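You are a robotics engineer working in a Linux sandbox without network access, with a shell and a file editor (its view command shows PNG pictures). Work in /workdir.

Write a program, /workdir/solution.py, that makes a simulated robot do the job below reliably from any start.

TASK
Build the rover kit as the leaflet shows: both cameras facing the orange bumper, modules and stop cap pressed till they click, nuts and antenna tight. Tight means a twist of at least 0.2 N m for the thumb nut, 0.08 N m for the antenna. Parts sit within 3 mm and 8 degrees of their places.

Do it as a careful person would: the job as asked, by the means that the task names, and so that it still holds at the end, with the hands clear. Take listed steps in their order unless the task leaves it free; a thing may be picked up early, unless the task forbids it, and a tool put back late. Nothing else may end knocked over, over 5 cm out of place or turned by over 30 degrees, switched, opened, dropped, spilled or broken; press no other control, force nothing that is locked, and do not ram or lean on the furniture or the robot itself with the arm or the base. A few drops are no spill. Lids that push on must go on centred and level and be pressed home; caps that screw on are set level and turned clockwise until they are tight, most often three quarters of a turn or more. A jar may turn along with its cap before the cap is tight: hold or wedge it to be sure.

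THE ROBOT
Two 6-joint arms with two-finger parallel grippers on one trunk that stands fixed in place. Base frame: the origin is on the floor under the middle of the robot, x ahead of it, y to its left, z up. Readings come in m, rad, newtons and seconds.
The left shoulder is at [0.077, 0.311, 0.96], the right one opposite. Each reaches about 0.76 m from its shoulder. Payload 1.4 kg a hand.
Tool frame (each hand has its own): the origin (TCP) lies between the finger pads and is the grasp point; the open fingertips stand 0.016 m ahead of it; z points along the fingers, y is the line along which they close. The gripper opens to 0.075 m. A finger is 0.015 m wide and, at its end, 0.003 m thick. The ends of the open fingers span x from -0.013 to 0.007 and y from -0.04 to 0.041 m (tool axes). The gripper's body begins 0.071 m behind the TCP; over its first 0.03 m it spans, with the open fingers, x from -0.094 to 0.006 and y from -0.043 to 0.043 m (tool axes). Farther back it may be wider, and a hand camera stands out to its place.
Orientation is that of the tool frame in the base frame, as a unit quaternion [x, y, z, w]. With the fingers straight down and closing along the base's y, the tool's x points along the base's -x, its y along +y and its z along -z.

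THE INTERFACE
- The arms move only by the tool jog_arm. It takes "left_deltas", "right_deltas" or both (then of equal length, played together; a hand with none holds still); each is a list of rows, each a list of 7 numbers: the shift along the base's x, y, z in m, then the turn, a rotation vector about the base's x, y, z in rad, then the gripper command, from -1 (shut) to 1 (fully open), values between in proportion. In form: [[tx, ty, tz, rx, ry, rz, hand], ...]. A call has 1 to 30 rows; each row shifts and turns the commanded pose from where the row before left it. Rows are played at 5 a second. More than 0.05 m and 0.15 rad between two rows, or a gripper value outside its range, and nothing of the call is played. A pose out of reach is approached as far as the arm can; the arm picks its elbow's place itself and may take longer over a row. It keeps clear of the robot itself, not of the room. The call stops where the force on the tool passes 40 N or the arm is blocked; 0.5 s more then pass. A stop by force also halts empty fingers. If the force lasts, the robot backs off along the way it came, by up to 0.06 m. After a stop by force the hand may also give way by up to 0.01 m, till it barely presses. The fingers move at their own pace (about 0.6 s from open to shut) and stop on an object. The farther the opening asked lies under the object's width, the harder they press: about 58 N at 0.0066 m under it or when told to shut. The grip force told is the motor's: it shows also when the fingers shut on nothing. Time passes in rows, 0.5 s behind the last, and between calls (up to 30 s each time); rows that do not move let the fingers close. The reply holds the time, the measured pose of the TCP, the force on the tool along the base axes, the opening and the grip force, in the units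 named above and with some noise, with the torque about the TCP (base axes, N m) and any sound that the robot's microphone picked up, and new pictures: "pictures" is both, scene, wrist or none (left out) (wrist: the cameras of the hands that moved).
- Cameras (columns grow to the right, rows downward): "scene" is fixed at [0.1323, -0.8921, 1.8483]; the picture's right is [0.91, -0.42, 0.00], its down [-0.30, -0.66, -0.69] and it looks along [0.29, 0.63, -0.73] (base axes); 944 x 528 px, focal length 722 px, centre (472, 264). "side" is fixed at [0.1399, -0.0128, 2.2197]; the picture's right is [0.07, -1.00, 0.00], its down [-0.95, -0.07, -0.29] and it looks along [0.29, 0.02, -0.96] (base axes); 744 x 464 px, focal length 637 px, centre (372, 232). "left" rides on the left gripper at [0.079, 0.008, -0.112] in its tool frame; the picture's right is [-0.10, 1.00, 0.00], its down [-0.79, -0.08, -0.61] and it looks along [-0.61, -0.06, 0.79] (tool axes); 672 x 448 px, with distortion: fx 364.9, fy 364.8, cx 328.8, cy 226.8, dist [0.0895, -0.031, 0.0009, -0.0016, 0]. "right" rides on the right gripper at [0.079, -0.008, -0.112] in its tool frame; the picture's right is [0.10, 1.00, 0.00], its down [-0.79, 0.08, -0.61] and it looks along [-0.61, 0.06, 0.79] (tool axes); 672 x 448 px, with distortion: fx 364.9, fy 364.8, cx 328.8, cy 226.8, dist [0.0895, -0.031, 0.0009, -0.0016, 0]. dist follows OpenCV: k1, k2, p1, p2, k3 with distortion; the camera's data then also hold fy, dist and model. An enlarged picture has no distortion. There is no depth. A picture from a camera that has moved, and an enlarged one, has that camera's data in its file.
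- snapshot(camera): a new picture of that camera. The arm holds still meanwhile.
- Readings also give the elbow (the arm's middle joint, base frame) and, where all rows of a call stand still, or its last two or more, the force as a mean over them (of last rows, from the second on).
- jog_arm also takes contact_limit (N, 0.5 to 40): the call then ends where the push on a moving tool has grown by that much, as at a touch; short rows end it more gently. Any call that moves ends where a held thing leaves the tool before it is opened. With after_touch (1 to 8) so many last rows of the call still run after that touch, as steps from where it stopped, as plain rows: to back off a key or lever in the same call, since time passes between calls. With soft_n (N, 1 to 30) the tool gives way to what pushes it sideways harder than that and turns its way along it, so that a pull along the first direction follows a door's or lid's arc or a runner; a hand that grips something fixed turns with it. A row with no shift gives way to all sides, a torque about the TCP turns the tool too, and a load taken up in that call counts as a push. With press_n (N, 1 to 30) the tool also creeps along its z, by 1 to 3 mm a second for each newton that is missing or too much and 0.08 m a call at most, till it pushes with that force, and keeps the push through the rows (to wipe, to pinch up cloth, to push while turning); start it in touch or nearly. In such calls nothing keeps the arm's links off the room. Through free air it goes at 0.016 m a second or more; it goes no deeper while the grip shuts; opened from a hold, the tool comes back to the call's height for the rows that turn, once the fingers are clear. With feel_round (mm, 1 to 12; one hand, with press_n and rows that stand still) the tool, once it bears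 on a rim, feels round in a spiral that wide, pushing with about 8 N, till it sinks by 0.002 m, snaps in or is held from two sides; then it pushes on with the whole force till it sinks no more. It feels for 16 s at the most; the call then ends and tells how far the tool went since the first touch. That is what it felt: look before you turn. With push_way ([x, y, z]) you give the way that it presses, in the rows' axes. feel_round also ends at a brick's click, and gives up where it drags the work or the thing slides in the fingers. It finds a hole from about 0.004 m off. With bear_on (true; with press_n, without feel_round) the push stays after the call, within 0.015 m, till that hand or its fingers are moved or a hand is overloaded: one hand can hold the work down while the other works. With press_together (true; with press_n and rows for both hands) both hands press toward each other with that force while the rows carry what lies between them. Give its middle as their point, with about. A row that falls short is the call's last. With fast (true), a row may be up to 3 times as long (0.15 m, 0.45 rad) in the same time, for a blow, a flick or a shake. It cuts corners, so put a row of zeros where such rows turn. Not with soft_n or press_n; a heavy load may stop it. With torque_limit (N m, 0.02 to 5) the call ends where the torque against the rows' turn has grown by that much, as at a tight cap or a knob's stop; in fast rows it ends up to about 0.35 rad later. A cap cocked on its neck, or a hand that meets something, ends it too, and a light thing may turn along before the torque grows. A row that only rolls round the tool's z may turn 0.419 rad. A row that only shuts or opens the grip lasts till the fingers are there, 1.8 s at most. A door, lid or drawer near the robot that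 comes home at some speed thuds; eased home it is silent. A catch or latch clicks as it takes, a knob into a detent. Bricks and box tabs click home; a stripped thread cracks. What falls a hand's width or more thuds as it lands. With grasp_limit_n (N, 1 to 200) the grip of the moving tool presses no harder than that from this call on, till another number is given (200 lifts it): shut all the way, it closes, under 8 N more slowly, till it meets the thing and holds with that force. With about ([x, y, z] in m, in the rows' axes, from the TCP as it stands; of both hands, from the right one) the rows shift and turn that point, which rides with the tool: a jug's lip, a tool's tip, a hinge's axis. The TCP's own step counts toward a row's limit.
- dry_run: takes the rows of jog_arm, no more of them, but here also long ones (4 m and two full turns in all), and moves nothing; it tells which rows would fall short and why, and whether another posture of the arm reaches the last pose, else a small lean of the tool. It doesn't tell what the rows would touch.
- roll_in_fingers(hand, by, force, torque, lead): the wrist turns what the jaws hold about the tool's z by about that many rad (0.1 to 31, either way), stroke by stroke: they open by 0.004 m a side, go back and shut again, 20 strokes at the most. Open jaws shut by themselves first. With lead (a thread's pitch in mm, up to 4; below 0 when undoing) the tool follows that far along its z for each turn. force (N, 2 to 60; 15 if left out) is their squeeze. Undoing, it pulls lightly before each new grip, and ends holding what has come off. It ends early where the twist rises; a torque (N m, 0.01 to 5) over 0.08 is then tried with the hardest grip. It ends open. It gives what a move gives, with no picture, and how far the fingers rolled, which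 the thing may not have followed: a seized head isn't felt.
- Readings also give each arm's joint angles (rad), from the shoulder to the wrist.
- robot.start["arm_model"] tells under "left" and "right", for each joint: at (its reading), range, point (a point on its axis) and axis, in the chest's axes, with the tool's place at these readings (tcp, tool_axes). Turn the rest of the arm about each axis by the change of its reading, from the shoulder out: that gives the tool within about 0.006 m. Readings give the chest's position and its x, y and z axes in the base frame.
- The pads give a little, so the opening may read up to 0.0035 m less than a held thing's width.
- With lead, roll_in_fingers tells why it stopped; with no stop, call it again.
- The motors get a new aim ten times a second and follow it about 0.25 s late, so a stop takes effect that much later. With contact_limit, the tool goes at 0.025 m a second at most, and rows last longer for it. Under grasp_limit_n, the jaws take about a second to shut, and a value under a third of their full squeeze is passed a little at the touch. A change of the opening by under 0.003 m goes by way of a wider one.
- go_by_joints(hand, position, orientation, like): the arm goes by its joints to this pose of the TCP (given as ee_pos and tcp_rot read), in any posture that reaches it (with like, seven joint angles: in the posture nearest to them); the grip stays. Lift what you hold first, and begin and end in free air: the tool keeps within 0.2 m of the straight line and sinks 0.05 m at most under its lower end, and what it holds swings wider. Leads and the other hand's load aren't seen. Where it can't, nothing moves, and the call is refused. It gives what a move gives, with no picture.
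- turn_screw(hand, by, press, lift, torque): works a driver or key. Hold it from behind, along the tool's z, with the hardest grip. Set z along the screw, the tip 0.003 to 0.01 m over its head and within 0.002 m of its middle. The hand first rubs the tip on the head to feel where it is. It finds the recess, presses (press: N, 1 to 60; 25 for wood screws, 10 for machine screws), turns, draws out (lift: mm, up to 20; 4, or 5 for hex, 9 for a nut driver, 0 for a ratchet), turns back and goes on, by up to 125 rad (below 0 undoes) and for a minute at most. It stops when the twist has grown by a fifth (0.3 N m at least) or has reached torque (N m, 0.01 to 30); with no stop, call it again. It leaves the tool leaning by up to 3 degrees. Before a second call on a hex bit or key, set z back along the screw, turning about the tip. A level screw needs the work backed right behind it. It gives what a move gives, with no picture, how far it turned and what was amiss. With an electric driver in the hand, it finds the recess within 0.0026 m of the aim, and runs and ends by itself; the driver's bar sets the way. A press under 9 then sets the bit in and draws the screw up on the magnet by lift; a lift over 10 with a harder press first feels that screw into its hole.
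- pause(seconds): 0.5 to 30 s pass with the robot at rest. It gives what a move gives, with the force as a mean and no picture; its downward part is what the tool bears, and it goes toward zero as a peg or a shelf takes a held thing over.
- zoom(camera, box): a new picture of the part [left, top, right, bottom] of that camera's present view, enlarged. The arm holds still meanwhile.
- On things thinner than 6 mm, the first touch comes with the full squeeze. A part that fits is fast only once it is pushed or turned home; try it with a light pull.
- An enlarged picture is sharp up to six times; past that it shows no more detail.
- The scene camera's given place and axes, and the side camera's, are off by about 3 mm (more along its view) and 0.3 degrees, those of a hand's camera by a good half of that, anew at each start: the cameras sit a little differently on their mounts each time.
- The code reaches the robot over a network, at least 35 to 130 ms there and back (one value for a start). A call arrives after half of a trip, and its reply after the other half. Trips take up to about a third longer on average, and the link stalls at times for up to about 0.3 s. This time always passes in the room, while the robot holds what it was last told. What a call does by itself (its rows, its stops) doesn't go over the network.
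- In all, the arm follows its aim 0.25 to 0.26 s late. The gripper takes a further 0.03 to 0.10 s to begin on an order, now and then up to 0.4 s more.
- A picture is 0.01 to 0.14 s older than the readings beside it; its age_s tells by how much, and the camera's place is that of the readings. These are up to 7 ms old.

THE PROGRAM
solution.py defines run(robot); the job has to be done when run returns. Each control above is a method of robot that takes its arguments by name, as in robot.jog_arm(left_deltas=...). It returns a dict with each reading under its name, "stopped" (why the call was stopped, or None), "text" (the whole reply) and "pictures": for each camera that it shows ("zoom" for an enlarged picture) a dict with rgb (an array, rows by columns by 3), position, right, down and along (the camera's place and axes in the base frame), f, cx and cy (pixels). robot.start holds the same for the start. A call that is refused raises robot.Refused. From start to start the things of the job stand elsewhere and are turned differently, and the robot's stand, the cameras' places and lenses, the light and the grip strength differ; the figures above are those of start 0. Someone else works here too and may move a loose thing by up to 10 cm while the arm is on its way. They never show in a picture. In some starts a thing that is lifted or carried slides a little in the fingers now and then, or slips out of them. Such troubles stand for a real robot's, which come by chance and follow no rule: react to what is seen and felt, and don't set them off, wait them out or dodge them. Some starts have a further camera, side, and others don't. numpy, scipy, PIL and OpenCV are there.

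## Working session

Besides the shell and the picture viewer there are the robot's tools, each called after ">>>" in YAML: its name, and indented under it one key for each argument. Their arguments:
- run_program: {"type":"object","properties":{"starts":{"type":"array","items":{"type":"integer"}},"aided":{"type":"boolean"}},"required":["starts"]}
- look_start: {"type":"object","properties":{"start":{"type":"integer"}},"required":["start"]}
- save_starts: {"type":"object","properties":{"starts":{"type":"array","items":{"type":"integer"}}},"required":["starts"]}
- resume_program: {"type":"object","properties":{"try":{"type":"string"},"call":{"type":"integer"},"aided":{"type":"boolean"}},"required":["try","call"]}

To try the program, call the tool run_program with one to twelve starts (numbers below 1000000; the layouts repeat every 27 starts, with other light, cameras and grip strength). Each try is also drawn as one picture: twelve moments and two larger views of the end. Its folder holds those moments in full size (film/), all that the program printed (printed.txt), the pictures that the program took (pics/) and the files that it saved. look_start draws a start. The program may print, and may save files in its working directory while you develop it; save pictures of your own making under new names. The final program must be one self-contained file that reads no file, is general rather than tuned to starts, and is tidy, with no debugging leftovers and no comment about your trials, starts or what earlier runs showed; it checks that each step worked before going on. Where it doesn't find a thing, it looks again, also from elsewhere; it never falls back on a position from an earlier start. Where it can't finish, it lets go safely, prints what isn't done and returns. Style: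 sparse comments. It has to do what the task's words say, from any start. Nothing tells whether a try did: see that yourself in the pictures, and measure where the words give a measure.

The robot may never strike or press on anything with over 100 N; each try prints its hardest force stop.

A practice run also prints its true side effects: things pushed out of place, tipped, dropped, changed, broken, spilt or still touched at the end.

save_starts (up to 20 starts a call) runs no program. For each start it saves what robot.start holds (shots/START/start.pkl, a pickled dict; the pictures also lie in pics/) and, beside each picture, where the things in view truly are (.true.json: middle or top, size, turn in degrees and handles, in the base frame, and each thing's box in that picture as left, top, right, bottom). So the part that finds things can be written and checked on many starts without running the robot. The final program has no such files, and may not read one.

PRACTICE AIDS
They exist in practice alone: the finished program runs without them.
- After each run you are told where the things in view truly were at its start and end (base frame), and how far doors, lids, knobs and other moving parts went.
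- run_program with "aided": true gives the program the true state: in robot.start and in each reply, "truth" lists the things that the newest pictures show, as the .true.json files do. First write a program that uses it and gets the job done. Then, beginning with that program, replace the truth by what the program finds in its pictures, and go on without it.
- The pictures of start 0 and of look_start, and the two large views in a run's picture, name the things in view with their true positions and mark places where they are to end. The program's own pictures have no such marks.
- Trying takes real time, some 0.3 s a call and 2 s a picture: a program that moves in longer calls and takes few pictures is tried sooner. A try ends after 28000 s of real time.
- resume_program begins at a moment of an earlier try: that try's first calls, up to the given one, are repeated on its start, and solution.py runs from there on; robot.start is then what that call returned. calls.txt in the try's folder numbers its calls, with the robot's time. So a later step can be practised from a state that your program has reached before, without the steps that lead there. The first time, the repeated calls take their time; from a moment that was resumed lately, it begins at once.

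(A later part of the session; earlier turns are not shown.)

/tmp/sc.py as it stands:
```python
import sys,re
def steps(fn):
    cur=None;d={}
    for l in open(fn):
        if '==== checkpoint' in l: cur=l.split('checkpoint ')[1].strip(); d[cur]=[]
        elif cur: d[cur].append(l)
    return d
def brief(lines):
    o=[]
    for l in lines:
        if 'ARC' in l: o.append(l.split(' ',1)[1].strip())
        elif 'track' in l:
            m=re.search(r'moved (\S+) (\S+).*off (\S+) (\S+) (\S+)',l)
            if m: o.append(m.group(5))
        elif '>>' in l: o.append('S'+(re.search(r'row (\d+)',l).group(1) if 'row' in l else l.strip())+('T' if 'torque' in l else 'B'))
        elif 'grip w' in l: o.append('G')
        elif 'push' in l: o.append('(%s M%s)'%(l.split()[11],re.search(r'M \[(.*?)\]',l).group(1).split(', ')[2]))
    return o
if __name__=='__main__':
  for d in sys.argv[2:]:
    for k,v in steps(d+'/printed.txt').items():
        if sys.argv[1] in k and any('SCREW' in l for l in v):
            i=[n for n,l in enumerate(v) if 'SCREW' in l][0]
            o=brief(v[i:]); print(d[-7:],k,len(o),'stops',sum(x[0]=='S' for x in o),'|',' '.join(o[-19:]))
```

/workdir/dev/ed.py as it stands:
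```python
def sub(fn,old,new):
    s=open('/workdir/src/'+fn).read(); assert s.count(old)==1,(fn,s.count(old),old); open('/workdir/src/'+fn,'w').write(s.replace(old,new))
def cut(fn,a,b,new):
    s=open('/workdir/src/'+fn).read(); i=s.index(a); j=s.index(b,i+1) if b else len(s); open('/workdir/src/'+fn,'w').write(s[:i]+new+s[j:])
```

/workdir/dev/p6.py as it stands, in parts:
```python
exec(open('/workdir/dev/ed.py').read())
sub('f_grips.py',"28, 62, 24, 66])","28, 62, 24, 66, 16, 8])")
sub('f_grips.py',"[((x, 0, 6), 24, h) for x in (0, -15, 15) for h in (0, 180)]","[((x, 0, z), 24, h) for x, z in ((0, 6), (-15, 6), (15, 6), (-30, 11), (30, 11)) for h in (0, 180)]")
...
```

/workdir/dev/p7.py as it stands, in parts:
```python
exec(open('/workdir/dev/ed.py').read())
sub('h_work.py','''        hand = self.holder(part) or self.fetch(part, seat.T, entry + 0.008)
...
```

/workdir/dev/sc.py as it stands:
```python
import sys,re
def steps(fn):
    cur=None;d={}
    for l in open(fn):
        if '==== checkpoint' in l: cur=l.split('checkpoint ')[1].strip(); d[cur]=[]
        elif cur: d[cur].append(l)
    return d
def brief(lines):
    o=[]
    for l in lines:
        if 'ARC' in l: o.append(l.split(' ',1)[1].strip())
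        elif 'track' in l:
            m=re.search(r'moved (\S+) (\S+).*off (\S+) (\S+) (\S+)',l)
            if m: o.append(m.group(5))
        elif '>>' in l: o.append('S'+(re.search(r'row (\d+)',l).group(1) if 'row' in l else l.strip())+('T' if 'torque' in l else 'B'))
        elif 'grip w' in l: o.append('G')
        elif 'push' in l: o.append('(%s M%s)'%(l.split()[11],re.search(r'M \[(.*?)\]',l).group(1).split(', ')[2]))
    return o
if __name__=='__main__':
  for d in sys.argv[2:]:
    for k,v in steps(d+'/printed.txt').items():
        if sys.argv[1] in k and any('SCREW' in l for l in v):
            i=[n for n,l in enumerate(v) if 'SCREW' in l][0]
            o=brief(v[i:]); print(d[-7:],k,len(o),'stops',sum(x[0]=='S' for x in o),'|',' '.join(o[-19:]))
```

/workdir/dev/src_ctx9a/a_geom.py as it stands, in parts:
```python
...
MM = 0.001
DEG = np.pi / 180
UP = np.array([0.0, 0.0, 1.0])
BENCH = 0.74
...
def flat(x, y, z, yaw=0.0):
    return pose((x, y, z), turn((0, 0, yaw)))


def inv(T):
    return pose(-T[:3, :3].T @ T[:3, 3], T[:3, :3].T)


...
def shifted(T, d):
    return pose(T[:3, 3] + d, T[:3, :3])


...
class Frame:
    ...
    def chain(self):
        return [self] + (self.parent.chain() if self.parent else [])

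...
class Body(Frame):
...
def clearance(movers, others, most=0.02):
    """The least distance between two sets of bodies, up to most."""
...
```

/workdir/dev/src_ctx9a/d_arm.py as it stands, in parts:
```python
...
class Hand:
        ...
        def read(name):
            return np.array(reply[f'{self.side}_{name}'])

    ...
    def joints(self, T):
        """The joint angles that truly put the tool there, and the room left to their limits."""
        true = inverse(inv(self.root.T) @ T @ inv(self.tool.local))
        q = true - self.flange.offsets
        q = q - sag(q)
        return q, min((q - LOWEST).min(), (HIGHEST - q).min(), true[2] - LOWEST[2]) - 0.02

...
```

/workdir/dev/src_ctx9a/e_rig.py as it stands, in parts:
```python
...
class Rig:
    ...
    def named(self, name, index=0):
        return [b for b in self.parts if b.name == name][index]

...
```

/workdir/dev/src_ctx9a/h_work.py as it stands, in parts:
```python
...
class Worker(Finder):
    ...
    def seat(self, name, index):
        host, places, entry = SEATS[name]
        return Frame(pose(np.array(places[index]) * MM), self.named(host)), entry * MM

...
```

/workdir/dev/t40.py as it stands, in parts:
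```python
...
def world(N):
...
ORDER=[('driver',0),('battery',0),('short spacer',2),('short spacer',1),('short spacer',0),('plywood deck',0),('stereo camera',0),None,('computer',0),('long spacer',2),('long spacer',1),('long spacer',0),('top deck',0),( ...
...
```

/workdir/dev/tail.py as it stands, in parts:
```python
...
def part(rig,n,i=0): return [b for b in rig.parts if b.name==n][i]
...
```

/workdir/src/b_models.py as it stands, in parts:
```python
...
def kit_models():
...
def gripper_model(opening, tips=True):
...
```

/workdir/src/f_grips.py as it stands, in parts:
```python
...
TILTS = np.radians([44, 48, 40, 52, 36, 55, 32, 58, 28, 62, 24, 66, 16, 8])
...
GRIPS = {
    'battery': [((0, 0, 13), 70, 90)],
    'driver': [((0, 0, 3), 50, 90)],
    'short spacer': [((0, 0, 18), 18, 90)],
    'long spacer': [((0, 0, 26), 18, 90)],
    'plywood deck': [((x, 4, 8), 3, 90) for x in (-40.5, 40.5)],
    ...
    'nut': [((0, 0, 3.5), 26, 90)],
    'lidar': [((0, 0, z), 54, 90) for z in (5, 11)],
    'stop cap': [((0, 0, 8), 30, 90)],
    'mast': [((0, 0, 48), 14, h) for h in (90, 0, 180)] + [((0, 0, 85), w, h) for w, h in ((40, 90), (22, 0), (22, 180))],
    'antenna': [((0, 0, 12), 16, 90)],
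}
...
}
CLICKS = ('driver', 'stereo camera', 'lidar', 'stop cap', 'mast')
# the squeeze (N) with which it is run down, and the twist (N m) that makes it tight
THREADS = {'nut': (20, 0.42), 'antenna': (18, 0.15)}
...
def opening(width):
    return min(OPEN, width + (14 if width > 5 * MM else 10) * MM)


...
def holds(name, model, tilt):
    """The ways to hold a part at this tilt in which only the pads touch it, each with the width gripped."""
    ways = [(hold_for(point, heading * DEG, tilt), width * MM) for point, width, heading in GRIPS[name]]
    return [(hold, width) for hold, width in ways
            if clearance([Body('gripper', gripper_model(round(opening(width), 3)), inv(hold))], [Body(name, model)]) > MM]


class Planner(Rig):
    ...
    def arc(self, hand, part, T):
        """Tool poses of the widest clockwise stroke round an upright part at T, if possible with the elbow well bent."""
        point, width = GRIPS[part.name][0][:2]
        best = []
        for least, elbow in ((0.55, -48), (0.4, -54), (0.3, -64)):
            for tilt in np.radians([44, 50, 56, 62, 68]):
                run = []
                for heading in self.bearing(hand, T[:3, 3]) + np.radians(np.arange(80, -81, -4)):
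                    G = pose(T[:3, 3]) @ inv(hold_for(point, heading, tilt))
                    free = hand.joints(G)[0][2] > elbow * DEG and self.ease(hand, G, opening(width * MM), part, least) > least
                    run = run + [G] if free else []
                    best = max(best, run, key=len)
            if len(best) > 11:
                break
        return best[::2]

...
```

```bash
cd /workdir; for s in 4 7 13; do echo "=== $s"; awk '/checkpoint 8 /,/checkpoint 9 /' runs/023_start$s/printed.txt | cut -c1-200 | head -60; done
```

```text
=== 4
247/391 ==== checkpoint 8 stereo camera
247/391 PLAN stereo camera 0.43 right tilt 44 head 101 1.8s
250/399   track v[250] x1 all 0.72 base 0.59/219 stere 0.83/81 | moved -0.0 0.8 0.0 0.0 0.0 -0.1
251/401     r move n 3 err -0.8 -0.1 0.2 0.1 0.0 -0.2 w 38.0
252/402     r move n 3 err -2.8 0.1 -0.4 0.2 0.3 0.2 w 38.0
253/403     r move n 1 err 1.1 0.3 -0.4 0.0 -0.3 0.1 w 38.0
254/404     r grip w 23.2 52.9
255/405     r move n 4 err 0.2 -0.2 0.1 -0.0 0.2 -0.1 w 23.2
260/416   track v[259, 260] x1 all 0.75 base 0.72/284 stere 0.69/273 | moved 0.6 -0.8 -0.4 0.0 -0.2 -1.0 | off 1.3 -1.2 27.1 0.1 -0.5 -1.5
261/420     r move n 3 err -0.4 -0.9 -4.8 -0.5 0.1 0.2 w 23.2
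264/421   track v[263, 264] x2 all 0.75 base 0.72/394 batte 0.44/16 stere 0.77/285 | moved -0.6 -1.4 0.8 -0.2 -0.2 0.3 | off -1.0 -2.7 9.3 -0.7 -0.1 0.6
265/425     r move n 1 err 3.3 1.7 3.2 0.3 -0.7 0.0 w 23.2
268/426   track v[267, 268] x1 all 0.75 base 0.72/353 batte 0.50/16 stere 0.75/282 | moved -2.5 -1.2 -4.5 -0.4 0.5 0.1 | off 1.1 0.6 11.5 -0.1 -0.2 0.1
269/428     r move n 1 err -0.1 0.4 0.6 -0.1 -0.1 0.1 w 23.2
272/429   track v[271, 272] x1 all 0.75 base 0.71/378 batte 0.48/16 stere 0.76/275 | moved -0.0 0.3 -0.0 -0.0 -0.1 0.0 | off -0.1 0.6 13.7 -0.1 -0.2 0.1
273/434     r move n 16 err -0.5 -1.3 -5.9 -0.7 0.5 -0.0 push [ 0.   0.  -1.4] F [-6.1, -1.8, -1.8] M [0.08, -0.04, -0.01] w 23.2
274/436     r move n 3 err -0.4 -0.9 0.6 -0.2 -0.2 -0.1 push [ 0  0 -2] F [7.8, 3.9, 0.5] M [-0.06, 0.07, -0.01] w 23.2
275/437     r move n 3 err -0.5 -0.9 -3.8 -0.4 0.3 -0.2 push [ 0.   0.  -3.5] F [1.8, 2.0, 3.0] M [-0.03, -0.04, -0.01] w 23.2
276/438    >> jog_arm ['heard: snap'] 
276/438     r move n 2 err 0.4 0.7 2.2 0.2 -0.1 -0.0 push [ 0.   0.  -0.4] F [-2.0, -2.1, 1.8] M [0.09, -0.1, -0.06] w 23.2
277/439     r grip w 48.4 0.0
278/440     r move n 4 err 0.0 -0.2 -1.0 -0.1 0.3 0.0 w 48.4
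281/442   track v[280, 281] x1 all 0.75 base 0.71/385 batte 0.47/16 stere 0.78/302 | moved 1.5 0.9 3.7 0.2 -1.0 0.0 | off 0.5 -0.2 0.2 -0.2 -0.6 -0.1
281/442 ==== checkpoint 9 turn of the base
=== 7
263/377 ==== checkpoint 8 stereo camera
263/377 PLAN stereo camera 0.99 right tilt 44 head 75 0.6s
266/384   track v[266] x1 all 0.70 base 0.51/201 stere 0.78/121 | moved 0.1 0.3 0.0 -0.0 0.0 0.1
267/386     r move n 2 err -0.6 -0.3 0.6 -0.1 0.3 -0.1 w 37.5
268/387     r move n 3 err -0.1 -0.1 0.3 0.1 0.0 -0.0 w 37.5
269/388     r grip w 23.4 49.6
270/390     r move n 4 err 1.2 -0.1 0.4 0.0 -0.3 0.1 w 23.4
271/393     route right 0.018 5 4.9s
276/404   track v[275, 276] x1 all 0.78 base 0.77/314 stere 0.80/269 | moved 0.1 -0.2 -0.4 -0.0 -0.4 -0.2 | off -0.2 -0.9 27.5 0.1 -0.6 -0.2
277/407     r move n 3 err -1.2 -0.5 -2.6 -0.1 0.1 0.1 w 23.4
280/408   track v[279, 280] x1 all 0.77 base 0.76/412 stere 0.81/278 | moved -1.1 -0.1 -0.7 -0.1 -0.0 0.2 | off -2.4 -0.7 9.8 -0.2 0.1 0.3
281/411     r move n 1 err 1.1 0.8 1.9 0.1 -0.3 0.0 w 23.4
282/411     r move n 1 err 1.3 0.3 2.0 0.1 -0.3 -0.0 w 23.4
283/415     r move n 16 err 0.6 -0.8 -4.3 -0.2 -0.1 -0.1 push [ 0.   0.  -1.4] F [-1.7, -0.9, -0.6] M [-0.03, -0.04, -0.05] w 23.4
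284/416     r move n 3 err 0.8 0.3 0.0 -0.1 -0.0 -0.2 push [ 0  0 -2] F [0.6, 0.2, 1.7] M [0.02, -0.09, 0.05] w 23.4
285/418     r move n 3 err 0.3 -0.1 -1.5 -0.1 -0.1 -0.0 push [ 0.   0.  -3.5] F [2.3, 0.5, 1.7] M [0.05, -0.02, -0.02] w 23.4
286/418     r move n 2 err 0.4 0.4 1.6 0.2 -0.2 0.1 push [ 0.   0.  -0.4] F [3.4, 0.8, 1.6] M [-0.06, -0.02, -0.04] w 23.4
287/420     r grip w 41.4 0.0
288/421     r move n 4 err -0.4 -0.1 -2.0 -0.1 0.2 -0.0 w 41.4
291/422   track v[290, 291] x1 all 0.77 base 0.76/410 stere 0.80/327 | moved 0.2 0.0 2.7 0.0 -0.3 0.2 | off 0.4 -0.1 1.2 -0.1 -0.4 0.3
291/422 > TAP
292/428     route left 0.018 None 8.1s
292/428     route left 0.01 3 9.3s
295/461     l move n 3 err 0.0 -0.3 2.0 0.1 -0.1 0.0 w 6.7
296/463     l move n 4 err -2.1 0.5 -6.1 0.3 0.7 0.1 push [ 0.  0. -6.] F [-11.0, 3.0, 5.7] M [-0.05, -0.13, 0.04] w 7.5
297/464     r move n 3 err -0.4 0.3 -0.6 -0.2 0.0 -0.1 w 8.9
298/465    >> jog_arm ['heard: snap'] 
298/465     r move n 4 err -0.8 -0.0 -1.5 0.0 0.3 0.2 push [ 0.  0. -2.] F [-1.7, -0.8, 1.3] M [0.01, -0.01, -0.02] w 8.9
299/466     r move n 2 err 0.6 -0.0 1.0 0.0 -0.1 -0.0 push [0 0 0] F [0.8, 1.0, 0.9] M [-0.06, 0.02, -0.02] w 8.9
300/468     r move n 4 err -0.0 -0.6 -0.8 -0.1 0.1 -0.0 w 8.9
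301/468     l move n 2 err 1.6 -1.2 2.1 -0.2 -0.1 -0.2 push [0 0 0] F [-2.5, 0.6, 0.7] M [0.01, -0.02, 0.0] w 6.8
302/470     l move n 4 err 0.3 -0.1 -2.9 0.1 0.3 -0.0 w 6.7
304/471   track v[304] x1 all 0.80 base 0.77/145 stere 0.81/214 | moved 0.2 0.6 -1.3 0.3 0.4 0.2 | off 0.2 0.3 -0.1 0.2 0.0 0.5
304/471 ==== checkpoint 9 turn of the base
=== 13
235/339 ==== checkpoint 8 stereo camera
235/339 PLAN stereo camera 0.79 right tilt 44 head 85 1.4s
238/347   track v[238] x1 all 0.67 base 0.52/135 long  0.41/24 stere 0.77/114 | moved 0.2 1.1 0.1 -0.0 0.0 0.1
239/349     r move n 2 err -3.0 -0.7 -2.1 0.0 0.7 0.1 w 37.9
240/350     r move n 1 err 2.0 -0.9 0.7 0.0 -0.3 -0.2 w 37.9
241/351     r move n 1 err -0.7 0.2 0.6 -0.1 0.1 0.2 w 37.9
242/352     r move n 3 err 0.2 0.3 -0.7 -0.0 0.2 -0.1 w 37.9
243/353     r grip w 23.5 53.3
244/354     r move n 4 err 1.6 -0.2 0.3 0.0 -0.1 -0.0 w 23.5
250/368   track v[249, 250] x1 all 0.75 base 0.73/283 long  0.49/21 stere 0.69/259 | moved -1.1 -0.4 -1.4 0.0 -0.3 -0.0 | off -1.4 -1.5 28.9 0.2 -0.3 0.1
251/370     r move n 4 err -0.8 -0.8 -2.9 -0.1 0.3 0.0 w 23.5
254/372   track v[253, 254] x2 all 0.75 base 0.73/410 stere 0.76/271 | moved -0.7 -1.3 0.4 -0.2 -0.1 0.1 | off -1.6 -2.3 10.6 -0.3 0.2 0.2
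255/375     r move n 1 err 0.7 -0.2 -0.4 -0.1 -0.0 0.1 w 23.5
258/376   track v[257, 258] x1 all 0.76 base 0.74/387 stere 0.76/269 | moved -1.6 -0.1 -3.1 -0.2 0.3 0.1 | off -0.9 -0.4 9.6 -0.3 0.2 0.2
259/378     r move n 1 err 0.2 -0.1 -0.6 -0.1 -0.2 0.1 w 23.5
262/380   track v[261, 262] x1 all 0.76 base 0.73/398 stere 0.76/269 | moved 0.5 0.9 1.4 0.2 -0.0 0.1 | off 0.8 0.6 13.8 0.0 -0.3 0.2
263/382     r move n 1 err 1.0 0.3 3.9 0.0 -0.5 0.1 w 23.5
264/383     r move n 1 err -0.2 0.4 -1.6 -0.1 0.2 0.1 w 23.5
265/386     r move n 14 err -1.5 -0.9 -5.2 -0.3 0.3 -0.1 push [ 0.   0.  -1.4] F [-10.7, -4.9, -1.0] M [-0.02, -0.07, -0.05] w 23.5
266/388     r move n 3 err -0.6 -0.5 -1.1 -0.2 -0.0 0.0 push [ 0  0 -2] F [1.4, 1.2, 2.6] M [-0.08, -0.01, -0.05] w 23.5
267/389     r move n 3 err -1.2 -0.5 -3.5 -0.3 0.5 -0.0 push [ 0.   0.  -3.5] F [0.3, 0.0, 2.9] M [0.09, -0.1, -0.03] w 23.5
268/390     r move n 2 err -0.4 0.5 1.0 0.4 -0.2 -0.0 push [ 0.   0.  -0.4] F [-1.7, 0.0, 1.3] M [-0.04, -0.02, 0.0] w 23.5
269/392     r grip w 32.3 0.1
270/393     r move n 4 err -0.3 1.1 0.8 0.0 -0.3 0.1 w 32.3
273/394   track v[272, 273] x2 all 0.76 base 0.73/400 stere 0.79/320 | moved 1.8 1.5 4.8 0.2 -1.0 -0.2 | off 0.5 0.5 1.3 -0.0 -0.5 -0.1
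273/394 > TAP
274/403     route left 0.018 None 9.6s
276/426     l move n 3 err -1.0 -0.1 -3.1 0.1 0.3 0.1 w 7.0
277/428     l move n 4 err -3.4 1.9 -6.2 0.5 1.1 -0.1 push [ 0.  0. -6.] F [-9.6, 1.9, 3.0] M [-0.04, -0.07, 0.07] w 7.3
278/429     r move n 3 err -0.6 0.5 1.4 0.1 -0.1 0.1 w 8.7
279/430    >> jog_arm ['heard: snap'] 
279/430     r move n 4 err -1.4 -0.4 -3.0 -0.3 0.5 -0.1 push [ 0.  0. -2.] F [1.1, 1.5, 3.4] M [-0.02, 0.05, 0.0] w 8.7
280/431     r move n 2 err 0.8 0.7 0.4 0.2 -0.2 -0.1 push [0 0 0] F [-0.3, 0.5, 1.4] M [-0.04, 0.06, 0.04] w 8.7
281/433     r move n 4 err 0.9 -0.1 -1.9 -0.0 -0.2 -0.3 w 8.7
282/434     l move n 2 err 1.1 -0.8 3.5 -0.2 -0.4 -0.1 push [0 0 0] F [4.9, -0.8, -0.2] M [-0.04, -0.01, -0.01] w 7.3
283/435     l move n 4 err 0.5 -0.9 2.3 -0.2 -0.5 -0.3 w 7.3
285/436   track v[285] x1 all 0.80 base 0.77/149 stere 0.77/211 | moved -0.2 0.3 -1.3 0.3 0.0 0.4 | off 0.3 0.4 -0.0 0.2 -0.5 0.4
285/436 ==== checkpoint 9 turn of the base
```

```bash
cd /workdir; cat > /tmp/e2.py <<'EOF'
exec(open('/workdir/dev/ed.py').read())
sub('f_grips.py',"""    'lidar': [((0, 0, z), 54, 90) for z in (5, 11)],""","""    'lidar': [((0, 0, 5), 54, 90), ((0, 0, 11), 54, 90), ((0, 0, 24), 51, 90)],""")
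sub('f_grips.py',"""    'antenna': [((0, 0, 12), 16, 90)],""","""    'antenna': [((0, 0, 21), 16, 90)],""")
sub('f_grips.py',"""CLICKS = ('driver', 'stereo camera', 'lidar', 'stop cap', 'mast')""","""CLICKS = ('driver', 'stereo camera', 'lidar', 'stop cap')""")
sub('f_grips.py',"""    return [(hold, width) for hold, width in ways
            if clearance([Body('gripper', gripper_model(round(opening(width), 3)), inv(hold))], [Body(name, model)]) > MM]
""","""    return [(hold, width) for hold, width in ways
            if all(clearance([Body('gripper', gripper_model(round(w, 3), tips), inv(hold))], [Body(name, model)]) > MM
                   for w, tips in ((opening(width), True), (width + MM, False)))]
""")
sub('f_grips.py',"""        for least, elbow in ((0.55, -48), (0.4, -54), (0.3, -64)):
            for tilt in np.radians([44, 50, 56, 62, 68]):""","""        for least, elbow in ((0.55, -44), (0.4, -50), (0.3, -55)):
            for tilt in np.radians([44, 50, 56, 60, 64, 68]):""")
sub('f_grips.py',"""            if len(best) > 11:
                break""","""            if len(best) > 10:
                break""")
EOF
export OMP_NUM_THREADS=1
cat > /tmp/h.py <<'EOF'
import glob
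exec(''.join(open(f).read() for f in sorted(glob.glob('/workdir/src/[a-y]_*.py'))))
M=kit_models()
for n in GRIPS: print('%-14s'%n,' '.join('%d:%d'%(round(t/DEG),len(holds(n,M[n],t))) for t in sorted(TILTS)))
EOF
python3 /tmp/h.py; python3 /tmp/e2.py; python3 /tmp/h.py
cat > dev/t41.py <<'EOF'
exec(open('/workdir/dev/t40.py').read().split("if __name__")[0])
for x in (0.6,0.63):
  for yaw in map(float,sys.argv[1:]):
    rig=world(0); base=rig.named('base'); base.local=flat(x,0.04,BENCH,yaw*DEG); rig.named('rack').local=shifted(rig.named('rack').local,(x-0.6,0,0)); out=[]
    for it in ORDER:
        if it is None: continue
        name,i=it; seat,entry=rig.seat(name,i); part=next(b for b in rig.parts if b.name==name and base not in b.chain())
        part.parent,part.local=seat.parent,seat.local
        if name in THREADS:
            T=shifted(seat.T,0.006*UP); a=[(h,rig.arc(h,part,T)) for h in rig.hands]
            out.append(name[:3]+str(i)+' '+' '.join('%s%d t%.0f e%.0f'%(h.side[0],8*(len(r)-1),np.arccos(-r[0][2,2])/DEG,min(h.joints(G)[0][2] for G in r)/DEG) if r else h.side[0]+'-' for h,r in a))
    print(x,yaw,' | '.join(out),flush=True)
EOF
python3 dev/t41.py -50 -38 -25 > /tmp/a.txt & python3 dev/t41.py -10 5 20 > /tmp/b.txt; wait; cat /tmp/a.txt /tmp/b.txt
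```

```text
battery        8:1 16:1 24:1 28:1 32:1 36:1 40:1 44:1 48:1 52:1 55:1 58:1 62:1 66:1
driver         8:1 16:1 24:1 28:1 32:1 36:1 40:1 44:1 48:1 52:1 55:1 58:1 62:1 66:1
short spacer   8:1 16:1 24:1 28:1 32:1 36:1 40:1 44:1 48:1 52:1 55:1 58:1 62:1 66:1
long spacer    8:1 16:1 24:1 28:1 32:1 36:1 40:1 44:1 48:1 52:1 55:1 58:1 62:1 66:1
plywood deck   8:2 16:2 24:2 28:2 32:2 36:2 40:2 44:2 48:2 52:2 55:0 58:0 62:0 66:0
stereo camera  8:10 16:10 24:10 28:10 32:10 36:10 40:10 44:10 48:10 52:10 55:10 58:10 62:10 66:10
computer       8:6 16:6 24:6 28:6 32:6 36:6 40:6 44:6 48:6 52:6 55:6 58:6 62:6 66:6
top deck       8:5 16:5 24:5 28:5 32:5 36:5 40:5 44:5 48:5 52:5 55:5 58:5 62:5 66:5
nut            8:1 16:1 24:1 28:1 32:1 36:1 40:1 44:1 48:1 52:1 55:1 58:1 62:1 66:1
lidar          8:2 16:2 24:2 28:2 32:2 36:2 40:2 44:2 48:2 52:2 55:2 58:2 62:2 66:2
stop cap       8:1 16:1 24:1 28:1 32:1 36:1 40:1 44:1 48:1 52:1 55:1 58:1 62:1 66:1
mast           8:5 16:5 24:5 28:5 32:5 36:5 40:5 44:5 48:5 52:5 55:5 58:5 62:5 66:5
antenna        8:1 16:1 24:1 28:1 32:1 36:1 40:1 44:1 48:1 52:1 55:1 58:1 62:1 66:1
battery        8:1 16:1 24:1 28:1 32:1 36:1 40:1 44:1 48:1 52:1 55:1 58:1 62:1 66:1
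driver         8:1 16:1 24:1 28:1 32:1 36:1 40:1 44:1 48:1 52:1 55:1 58:1 62:1 66:1
short spacer   8:1 16:1 24:1 28:1 32:1 36:1 40:1 44:1 48:1 52:1 55:1 58:1 62:1 66:1
long spacer    8:1 16:1 24:1 28:1 32:1 36:1 40:1 44:1 48:1 52:1 55:1 58:1 62:1 66:1
plywood deck   8:2 16:2 24:2 28:2 32:2 36:2 40:2 44:2 48:2 52:2 55:0 58:0 62:0 66:0
stereo camera  8:10 16:10 24:10 28:10 32:10 36:10 40:10 44:10 48:10 52:10 55:10 58:10 62:10 66:10
computer       8:6 16:6 24:6 28:6 32:6 36:6 40:6 44:6 48:6 52:6 55:6 58:6 62:6 66:6
top deck       8:5 16:5 24:5 28:5 32:5 36:5 40:5 44:5 48:5 52:5 55:5 58:5 62:5 66:5
nut            8:1 16:1 24:1 28:1 32:1 36:1 40:1 44:1 48:1 52:1 55:1 58:1 62:1 66:1
lidar          8:3 16:3 24:3 28:3 32:3 36:3 40:3 44:3 48:3 52:3 55:3 58:3 62:3 66:3
stop cap       8:1 16:1 24:1 28:1 32:1 36:1 40:1 44:1 48:1 52:1 55:1 58:1 62:1 66:1
mast           8:3 16:3 24:3 28:3 32:3 36:3 40:3 44:3 48:3 52:3 55:3 58:3 62:3 66:3
antenna        8:1 16:1 24:1 28:1 32:1 36:1 40:1 44:1 48:1 52:1 55:1 58:1 62:1 66:1
0.6 -50.0 nut2 l80 t56 e-43 r- | nut1 l40 t56 e-50 r96 t68 e-39 | nut0 l144 t56 e-43 r112 t64 e-43 | ant0 l48 t56 e-42 r56 t64 e-45
0.6 -38.0 nut2 l88 t56 e-40 r- | nut1 l24 t68 e-47 r80 t68 e-40 | nut0 l144 t56 e-42 r120 t68 e-38 | ant0 l56 t56 e-43 r48 t64 e-45
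0.6 -25.0 nut2 l96 t56 e-36 r8 t68 e-47 | nut1 l8 t68 e-52 r64 t68 e-44 | nut0 l144 t60 e-43 r128 t68 e-43 | ant0 l64 t56 e-43 r32 t64 e-49
0.63 -50.0 nut2 l48 t56 e-43 r- | nut1 l32 t68 e-54 r88 t68 e-40 | nut0 l136 t64 e-42 r104 t68 e-41 | ant0 l16 t56 e-53 r32 t64 e-54
0.63 -38.0 nut2 l64 t56 e-41 r- | nut1 l16 t68 e-53 r72 t68 e-43 | nut0 l136 t64 e-42 r112 t68 e-42 | ant0 l32 t56 e-54 r8 t64 e-54
0.63 -25.0 nut2 l80 t56 e-41 r- | nut1 l0 t68 e-50 r48 t68 e-42 | nut0 l136 t64 e-44 r112 t64 e-40 | ant0 l40 t64 e-42 r-
0.6 -10.0 nut2 l112 t56 e-39 r24 t68 e-44 | nut1 l0 t56 e-40 r40 t68 e-41 | nut0 l136 t56 e-40 r128 t64 e-41 | ant0 l72 t56 e-40 r24 t64 e-51
0.6 5.0 nut2 l120 t60 e-31 r40 t68 e-39 | nut1 l8 t56 e-47 r24 t68 e-54 | nut0 l136 t64 e-42 r128 t60 e-41 | ant0 l88 t64 e-44 r8 t64 e-50
0.6 20.0 nut2 l136 t60 e-43 r56 t64 e-35 | nut1 l24 t56 e-46 r8 t68 e-49 | nut0 l128 t68 e-35 r128 t60 e-40 | ant0 l104 t64 e-34 r24 t64 e-51
0.63 -10.0 nut2 l96 t56 e-41 r16 t68 e-53 | nut1 l- r32 t68 e-51 | nut0 l128 t60 e-41 r120 t68 e-37 | ant0 l56 t64 e-40 r-
0.63 5.0 nut2 l120 t64 e-43 r40 t68 e-51 | nut1 l- r8 t68 e-53 | nut0 l128 t68 e-39 r120 t64 e-40 | ant0 l72 t64 e-32 r-
0.63 20.0 nut2 l128 t64 e-44 r48 t64 e-40 | nut1 l16 t68 e-54 r- | nut0 l120 t64 e-43 r120 t64 e-39 | ant0 l96 t64 e-43 r8 t64 e-54
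```

```bash
cd /workdir; export OMP_NUM_THREADS=1; L="0 2 3 5 8 9 10 12 14 15"; python3 dev/t40.py -115 -38 com,lon,top,sto,lid,ant,mas $L > /tmp/a.txt & python3 dev/t40.py -115 -28 com,lon,top,sto,lid,ant,mas $L > /tmp/b.txt; wait; cat /tmp/a.txt; echo; cat /tmp/b.txt
```

```text
 0 x599 | com ---               | lon 0.84 l t44 e32/-48 | lon 0.82 r t52 e17/-46 | lon 0.83 l t44 e18/-2 | top 1.00 r t44 e-9/-32 | sto 0.92 r t52 e29/-39 | lid 1.00 r t44 e-25/-25 | ant 0.92 l t52 e19/-43 | mas 1.00 l t44 e-26/-36
 2 x605 | com ---               | lon 0.81 l t48 e32/-36 | lon 0.84 r t55 e26/-33 | lon 0.83 l t44 e9/-2 | top 1.00 r t44 e-7/-37 | sto 0.92 r t52 e38/-47 | lid 1.00 r t44 e-25/-30 | ant 0.92 l t52 e9/-44 | mas 1.00 l t44 e-40/-38
 3 x608 | com ---               | lon 0.81 l t48 e37/-38 | lon 0.84 r t55 e16/-34 | lon 0.83 l t44 e19/-3 | top 1.00 r t44 e-6/-39 | sto 0.96 l t48 e-42/-25 | lid 0.92 r t52 e-45/-14 | ant 0.92 l t52 e20/-46 | mas 1.00 l t44 e-25/-39
 5 x605 | com ---               | lon 0.85 l t44 e32/-47 | lon 0.83 r t55 e18/-35 | lon 0.83 l t44 e16/-1 | top 1.00 r t44 e-8/-40 | sto 0.88 r t55 e38/-41 | lid 1.00 r t44 e-14/-33 | ant 0.92 l t52 e16/-41 | mas 1.00 l t44 e-29/-36
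 8 x617 | com ---               | lon 0.82 l t48 e34/-44 | lon 0.84 r t55 e12/-40 | lon 0.83 l t44 e17/-6 | top 1.00 r t44 e-12/-45 | sto 0.88 l t55 e-45/-15 | lid 1.00 r t44 e-28/-36 | ant 0.88 l t55 e21/-46 | mas 1.00 l t44 e-29/-45
 9 x626 | com ---               | lon 0.81 l t52 e35/-40 | lon 0.84 r t55 e11/-46 | lon 0.83 l t44 e13/-9 | top 0.96 r t48 e-5/-38 | sto 0.65 r t55 e37/-51 | lid 1.00 r t44 e-17/-41 | ant 0.85 l t58 e21/-42 | mas 0.96 l t48 e-29/-38
10 x611 | com ---               | lon 0.81 l t48 e32/-40 | lon 0.84 r t55 e23/-36 | lon 0.83 l t44 e11/-4 | top 0.92 r t52 e-4/-41 | sto 0.88 r t55 e36/-41 | lid 0.46 r t62 e-53/-2 | ant 0.88 l t55 e14/-41 | mas 1.00 l t44 e-38/-41
12 x593 | com ---               | lon 0.84 l t44 e32/-41 | lon 0.81 r t52 e21/-45 | lon 0.83 l t44 e16/1 | top 1.00 r t44 e-10/-31 | sto 0.92 r t52 e37/-39 | lid 0.46 r t62 e-56/3 | ant 0.92 l t52 e16/-37 | mas 1.00 l t44 e-28/-32
14 x629 | com ---               | lon 0.81 l t52 e37/-41 | lon 0.83 r t55 e9/-48 | lon 0.83 l t44 e14/-10 | top 1.00 r t44 e-18/-44 | sto 0.55 l t55 e-56/-19 | lid 1.00 r t44 e-35/-43 | ant 0.85 l t58 e20/-44 | mas 0.89 l t48 e-27/-39
15 x596 | com ---               | lon 0.85 l t44 e35/-41 | lon 0.83 r t55 e18/-31 | lon 0.83 l t44 e21/2 | top 1.00 r t44 e-4/-35 | sto 0.92 r t52 e38/-45 | lid 0.85 r t58 e-49/-5 | ant 0.92 l t52 e21/-36 | mas 1.00 l t44 e-21/-32

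 0 x599 | com ---               | lon 0.85 l t44 e32/-41 | lon 0.81 r t52 e17/-47 | lon 0.83 l t44 e18/-3 | top 1.00 r t44 e-9/-42 | sto 0.92 r t52 e29/-38 | lid 1.00 r t44 e-25/-27 | ant 0.92 l t52 e19/-39 | mas 1.00 l t44 e-26/-29
 2 x605 | com ---               | lon 0.85 l t44 e27/-42 | lon 0.83 r t58 e29/-33 | lon 0.83 l t44 e9/-3 | top 0.96 r t48 e-1/-37 | sto 0.92 r t52 e38/-45 | lid 1.00 r t44 e-25/-32 | ant 0.92 l t52 e9/-40 | mas 1.00 l t44 e-40/-30
 3 x608 | com ---               | lon 0.85 l t44 e32/-44 | lon 0.82 r t55 e16/-46 | lon 0.83 l t44 e19/-4 | top 0.96 r t48 e-0/-39 | sto 0.96 l t48 e-42/-22 | lid 0.92 r t52 e-45/-16 | ant 0.92 l t52 e20/-42 | mas 1.00 l t44 e-25/-31
 5 x605 | com ---               | lon 0.85 l t44 e32/-40 | lon 0.81 r t55 e18/-44 | lon 0.83 l t44 e16/-2 | top 0.96 r t48 e-3/-40 | sto 0.88 r t55 e38/-40 | lid 1.00 r t44 e-14/-35 | ant 0.92 l t52 e16/-38 | mas 1.00 l t44 e-29/-28
 8 x617 | com ---               | lon 0.83 l t44 e30/-49 | lon 0.83 r t58 e15/-40 | lon 0.83 l t44 e17/-7 | top 1.00 r t44 e-20/-42 | sto 0.88 l t55 e-45/-13 | lid 1.00 r t44 e-28/-38 | ant 0.88 l t55 e21/-39 | mas 1.00 l t44 e-29/-36
 9 x626 | com ---               | lon 0.82 l t48 e31/-43 | lon 0.83 r t58 e14/-46 | lon 0.83 l t44 e13/-10 | top 0.92 r t52 e-0/-40 | sto 0.75 r t55 e37/-50 | lid 1.00 r t44 e-17/-44 | ant 0.88 l t55 e18/-45 | mas 1.00 l t44 e-36/-41
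10 x611 | com ---               | lon 0.85 l t44 e28/-46 | lon 0.83 r t58 e26/-36 | lon 0.83 l t44 e11/-5 | top 0.73 r t52 e-8/-31 | sto 0.88 r t55 e36/-40 | lid 0.46 r t62 e-53/-3 | ant 0.92 l t52 e10/-44 | mas 1.00 l t44 e-38/-33
12 x593 | com ---               | lon 0.85 l t44 e32/-35 | lon 0.83 r t58 e26/-27 | lon 0.83 l t44 e16/0 | top 1.00 r t44 e-10/-41 | sto 0.92 r t52 e37/-38 | lid 0.46 r t62 e-56/2 | ant 0.96 l t48 e10/-45 | mas 1.00 l t44 e-28/-25
14 x629 | com ---               | lon 0.82 l t48 e33/-45 | lon 0.79 r t58 e12/-48 | lon 0.83 l t44 e14/-11 | top 0.96 r t48 e-12/-37 | sto 0.62 r t55 e41/-52 | lid 1.00 r t44 e-35/-45 | ant 0.88 l t55 e18/-47 | mas 1.00 l t44 e-34/-42
15 x596 | com ---               | lon 0.85 l t44 e35/-35 | lon 0.81 r t55 e18/-39 | lon 0.83 l t44 e21/1 | top 1.00 r t44 e-4/-45 | sto 0.92 r t52 e38/-44 | lid 0.85 r t58 e-49/-6 | ant 0.96 l t48 e15/-44 | mas 1.00 l t44 e-21/-24
```

```bash
cd /workdir; python3 dev/sc.py antenna runs/023_start{4,15,16,6} | cut -c1-900; python3 dev/sc.py nut runs/023_start{8,16} | cut -c1-1100
```

```text
_start4 20 antenna 28 stops 4 | 4.6 4.4 4.1 3.9 S7T 3.9 G (0.7 M0.11) 3.8 S5T 3.8 G S3T (52.4 M-0.02) 3.7 G S3T (54.4 M-0.15) G
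start15 20 antenna 24 stops 3 | 5.7 5.7 5.2 5.0 4.8 4.7 4.5 4.2 4.0 S5T 3.9 G S13T (27.8 M-0.06) 3.8 G S3T (47.1 M-0.08) G
start16 20 antenna 28 stops 4 | S8T 5.0 G (0.5 M0.09) 4.9 4.7 4.5 4.3 4.0 S9T 3.9 G S3T (43.4 M-0.06) 3.8 G S5T (41.4 M-0.02) G
_start6 20 antenna 14 stops 3 | ARC left 9 8..-56 tilt 56 ARC right 4 57..33 tilt 62 6.5 6.3 S8T 4.1 G S9T (38.5 M0.2) 4.2 G S12T (36.1 M-0.02) G
_start8 15 nut 50 stops 7 | S3T (55.0 M0.07) 1.0 G S3T (55.2 M0.06) 1.6 G S3T (55.0 M0.06) 1.2 G S3T (55.3 M0.01) 1.0 G S3T (55.2 M0.0) G
_start8 16 nut 28 stops 2 | 4.7 4.2 3.7 3.2 2.7 2.3 1.7 1.3 0.8 0.3 -0.1 G S19T (22.7 M0.02) -0.1 G S3T (55.3 M-0.02) G
_start8 17 nut 20 stops 2 | ARC right 15 93..-19 tilt 62 7.5 7.5 6.6 5.6 4.6 3.8 2.8 1.9 1.0 0.0 G S9T (41.9 M-0.01) -0.1 G S9T (41.7 M0.04) G
start16 15 nut 30 stops 2 | 2.8 2.3 1.7 1.2 0.6 0.1 G (0.3 M0.04) G (0.8 M0.12) -0.2 G S23T (15.7 M0.01) -0.3 G S3T (55.7 M0.11) G
start16 16 nut 30 stops 2 | 2.6 2.1 1.6 1.0 0.3 -0.1 G (0.7 M0.12) G (1.6 M0.21) -0.5 G S12T (36.8 M0.07) -0.4 G S12T (35.6 M0.01) G
start16 17 nut 21 stops 3 | 7.3 7.3 6.4 5.4 4.5 3.6 2.6 1.7 0.8 S22T 0.0 G S10T (40.2 M0.0) -0.1 G S3T (52.4 M0.04) G
```

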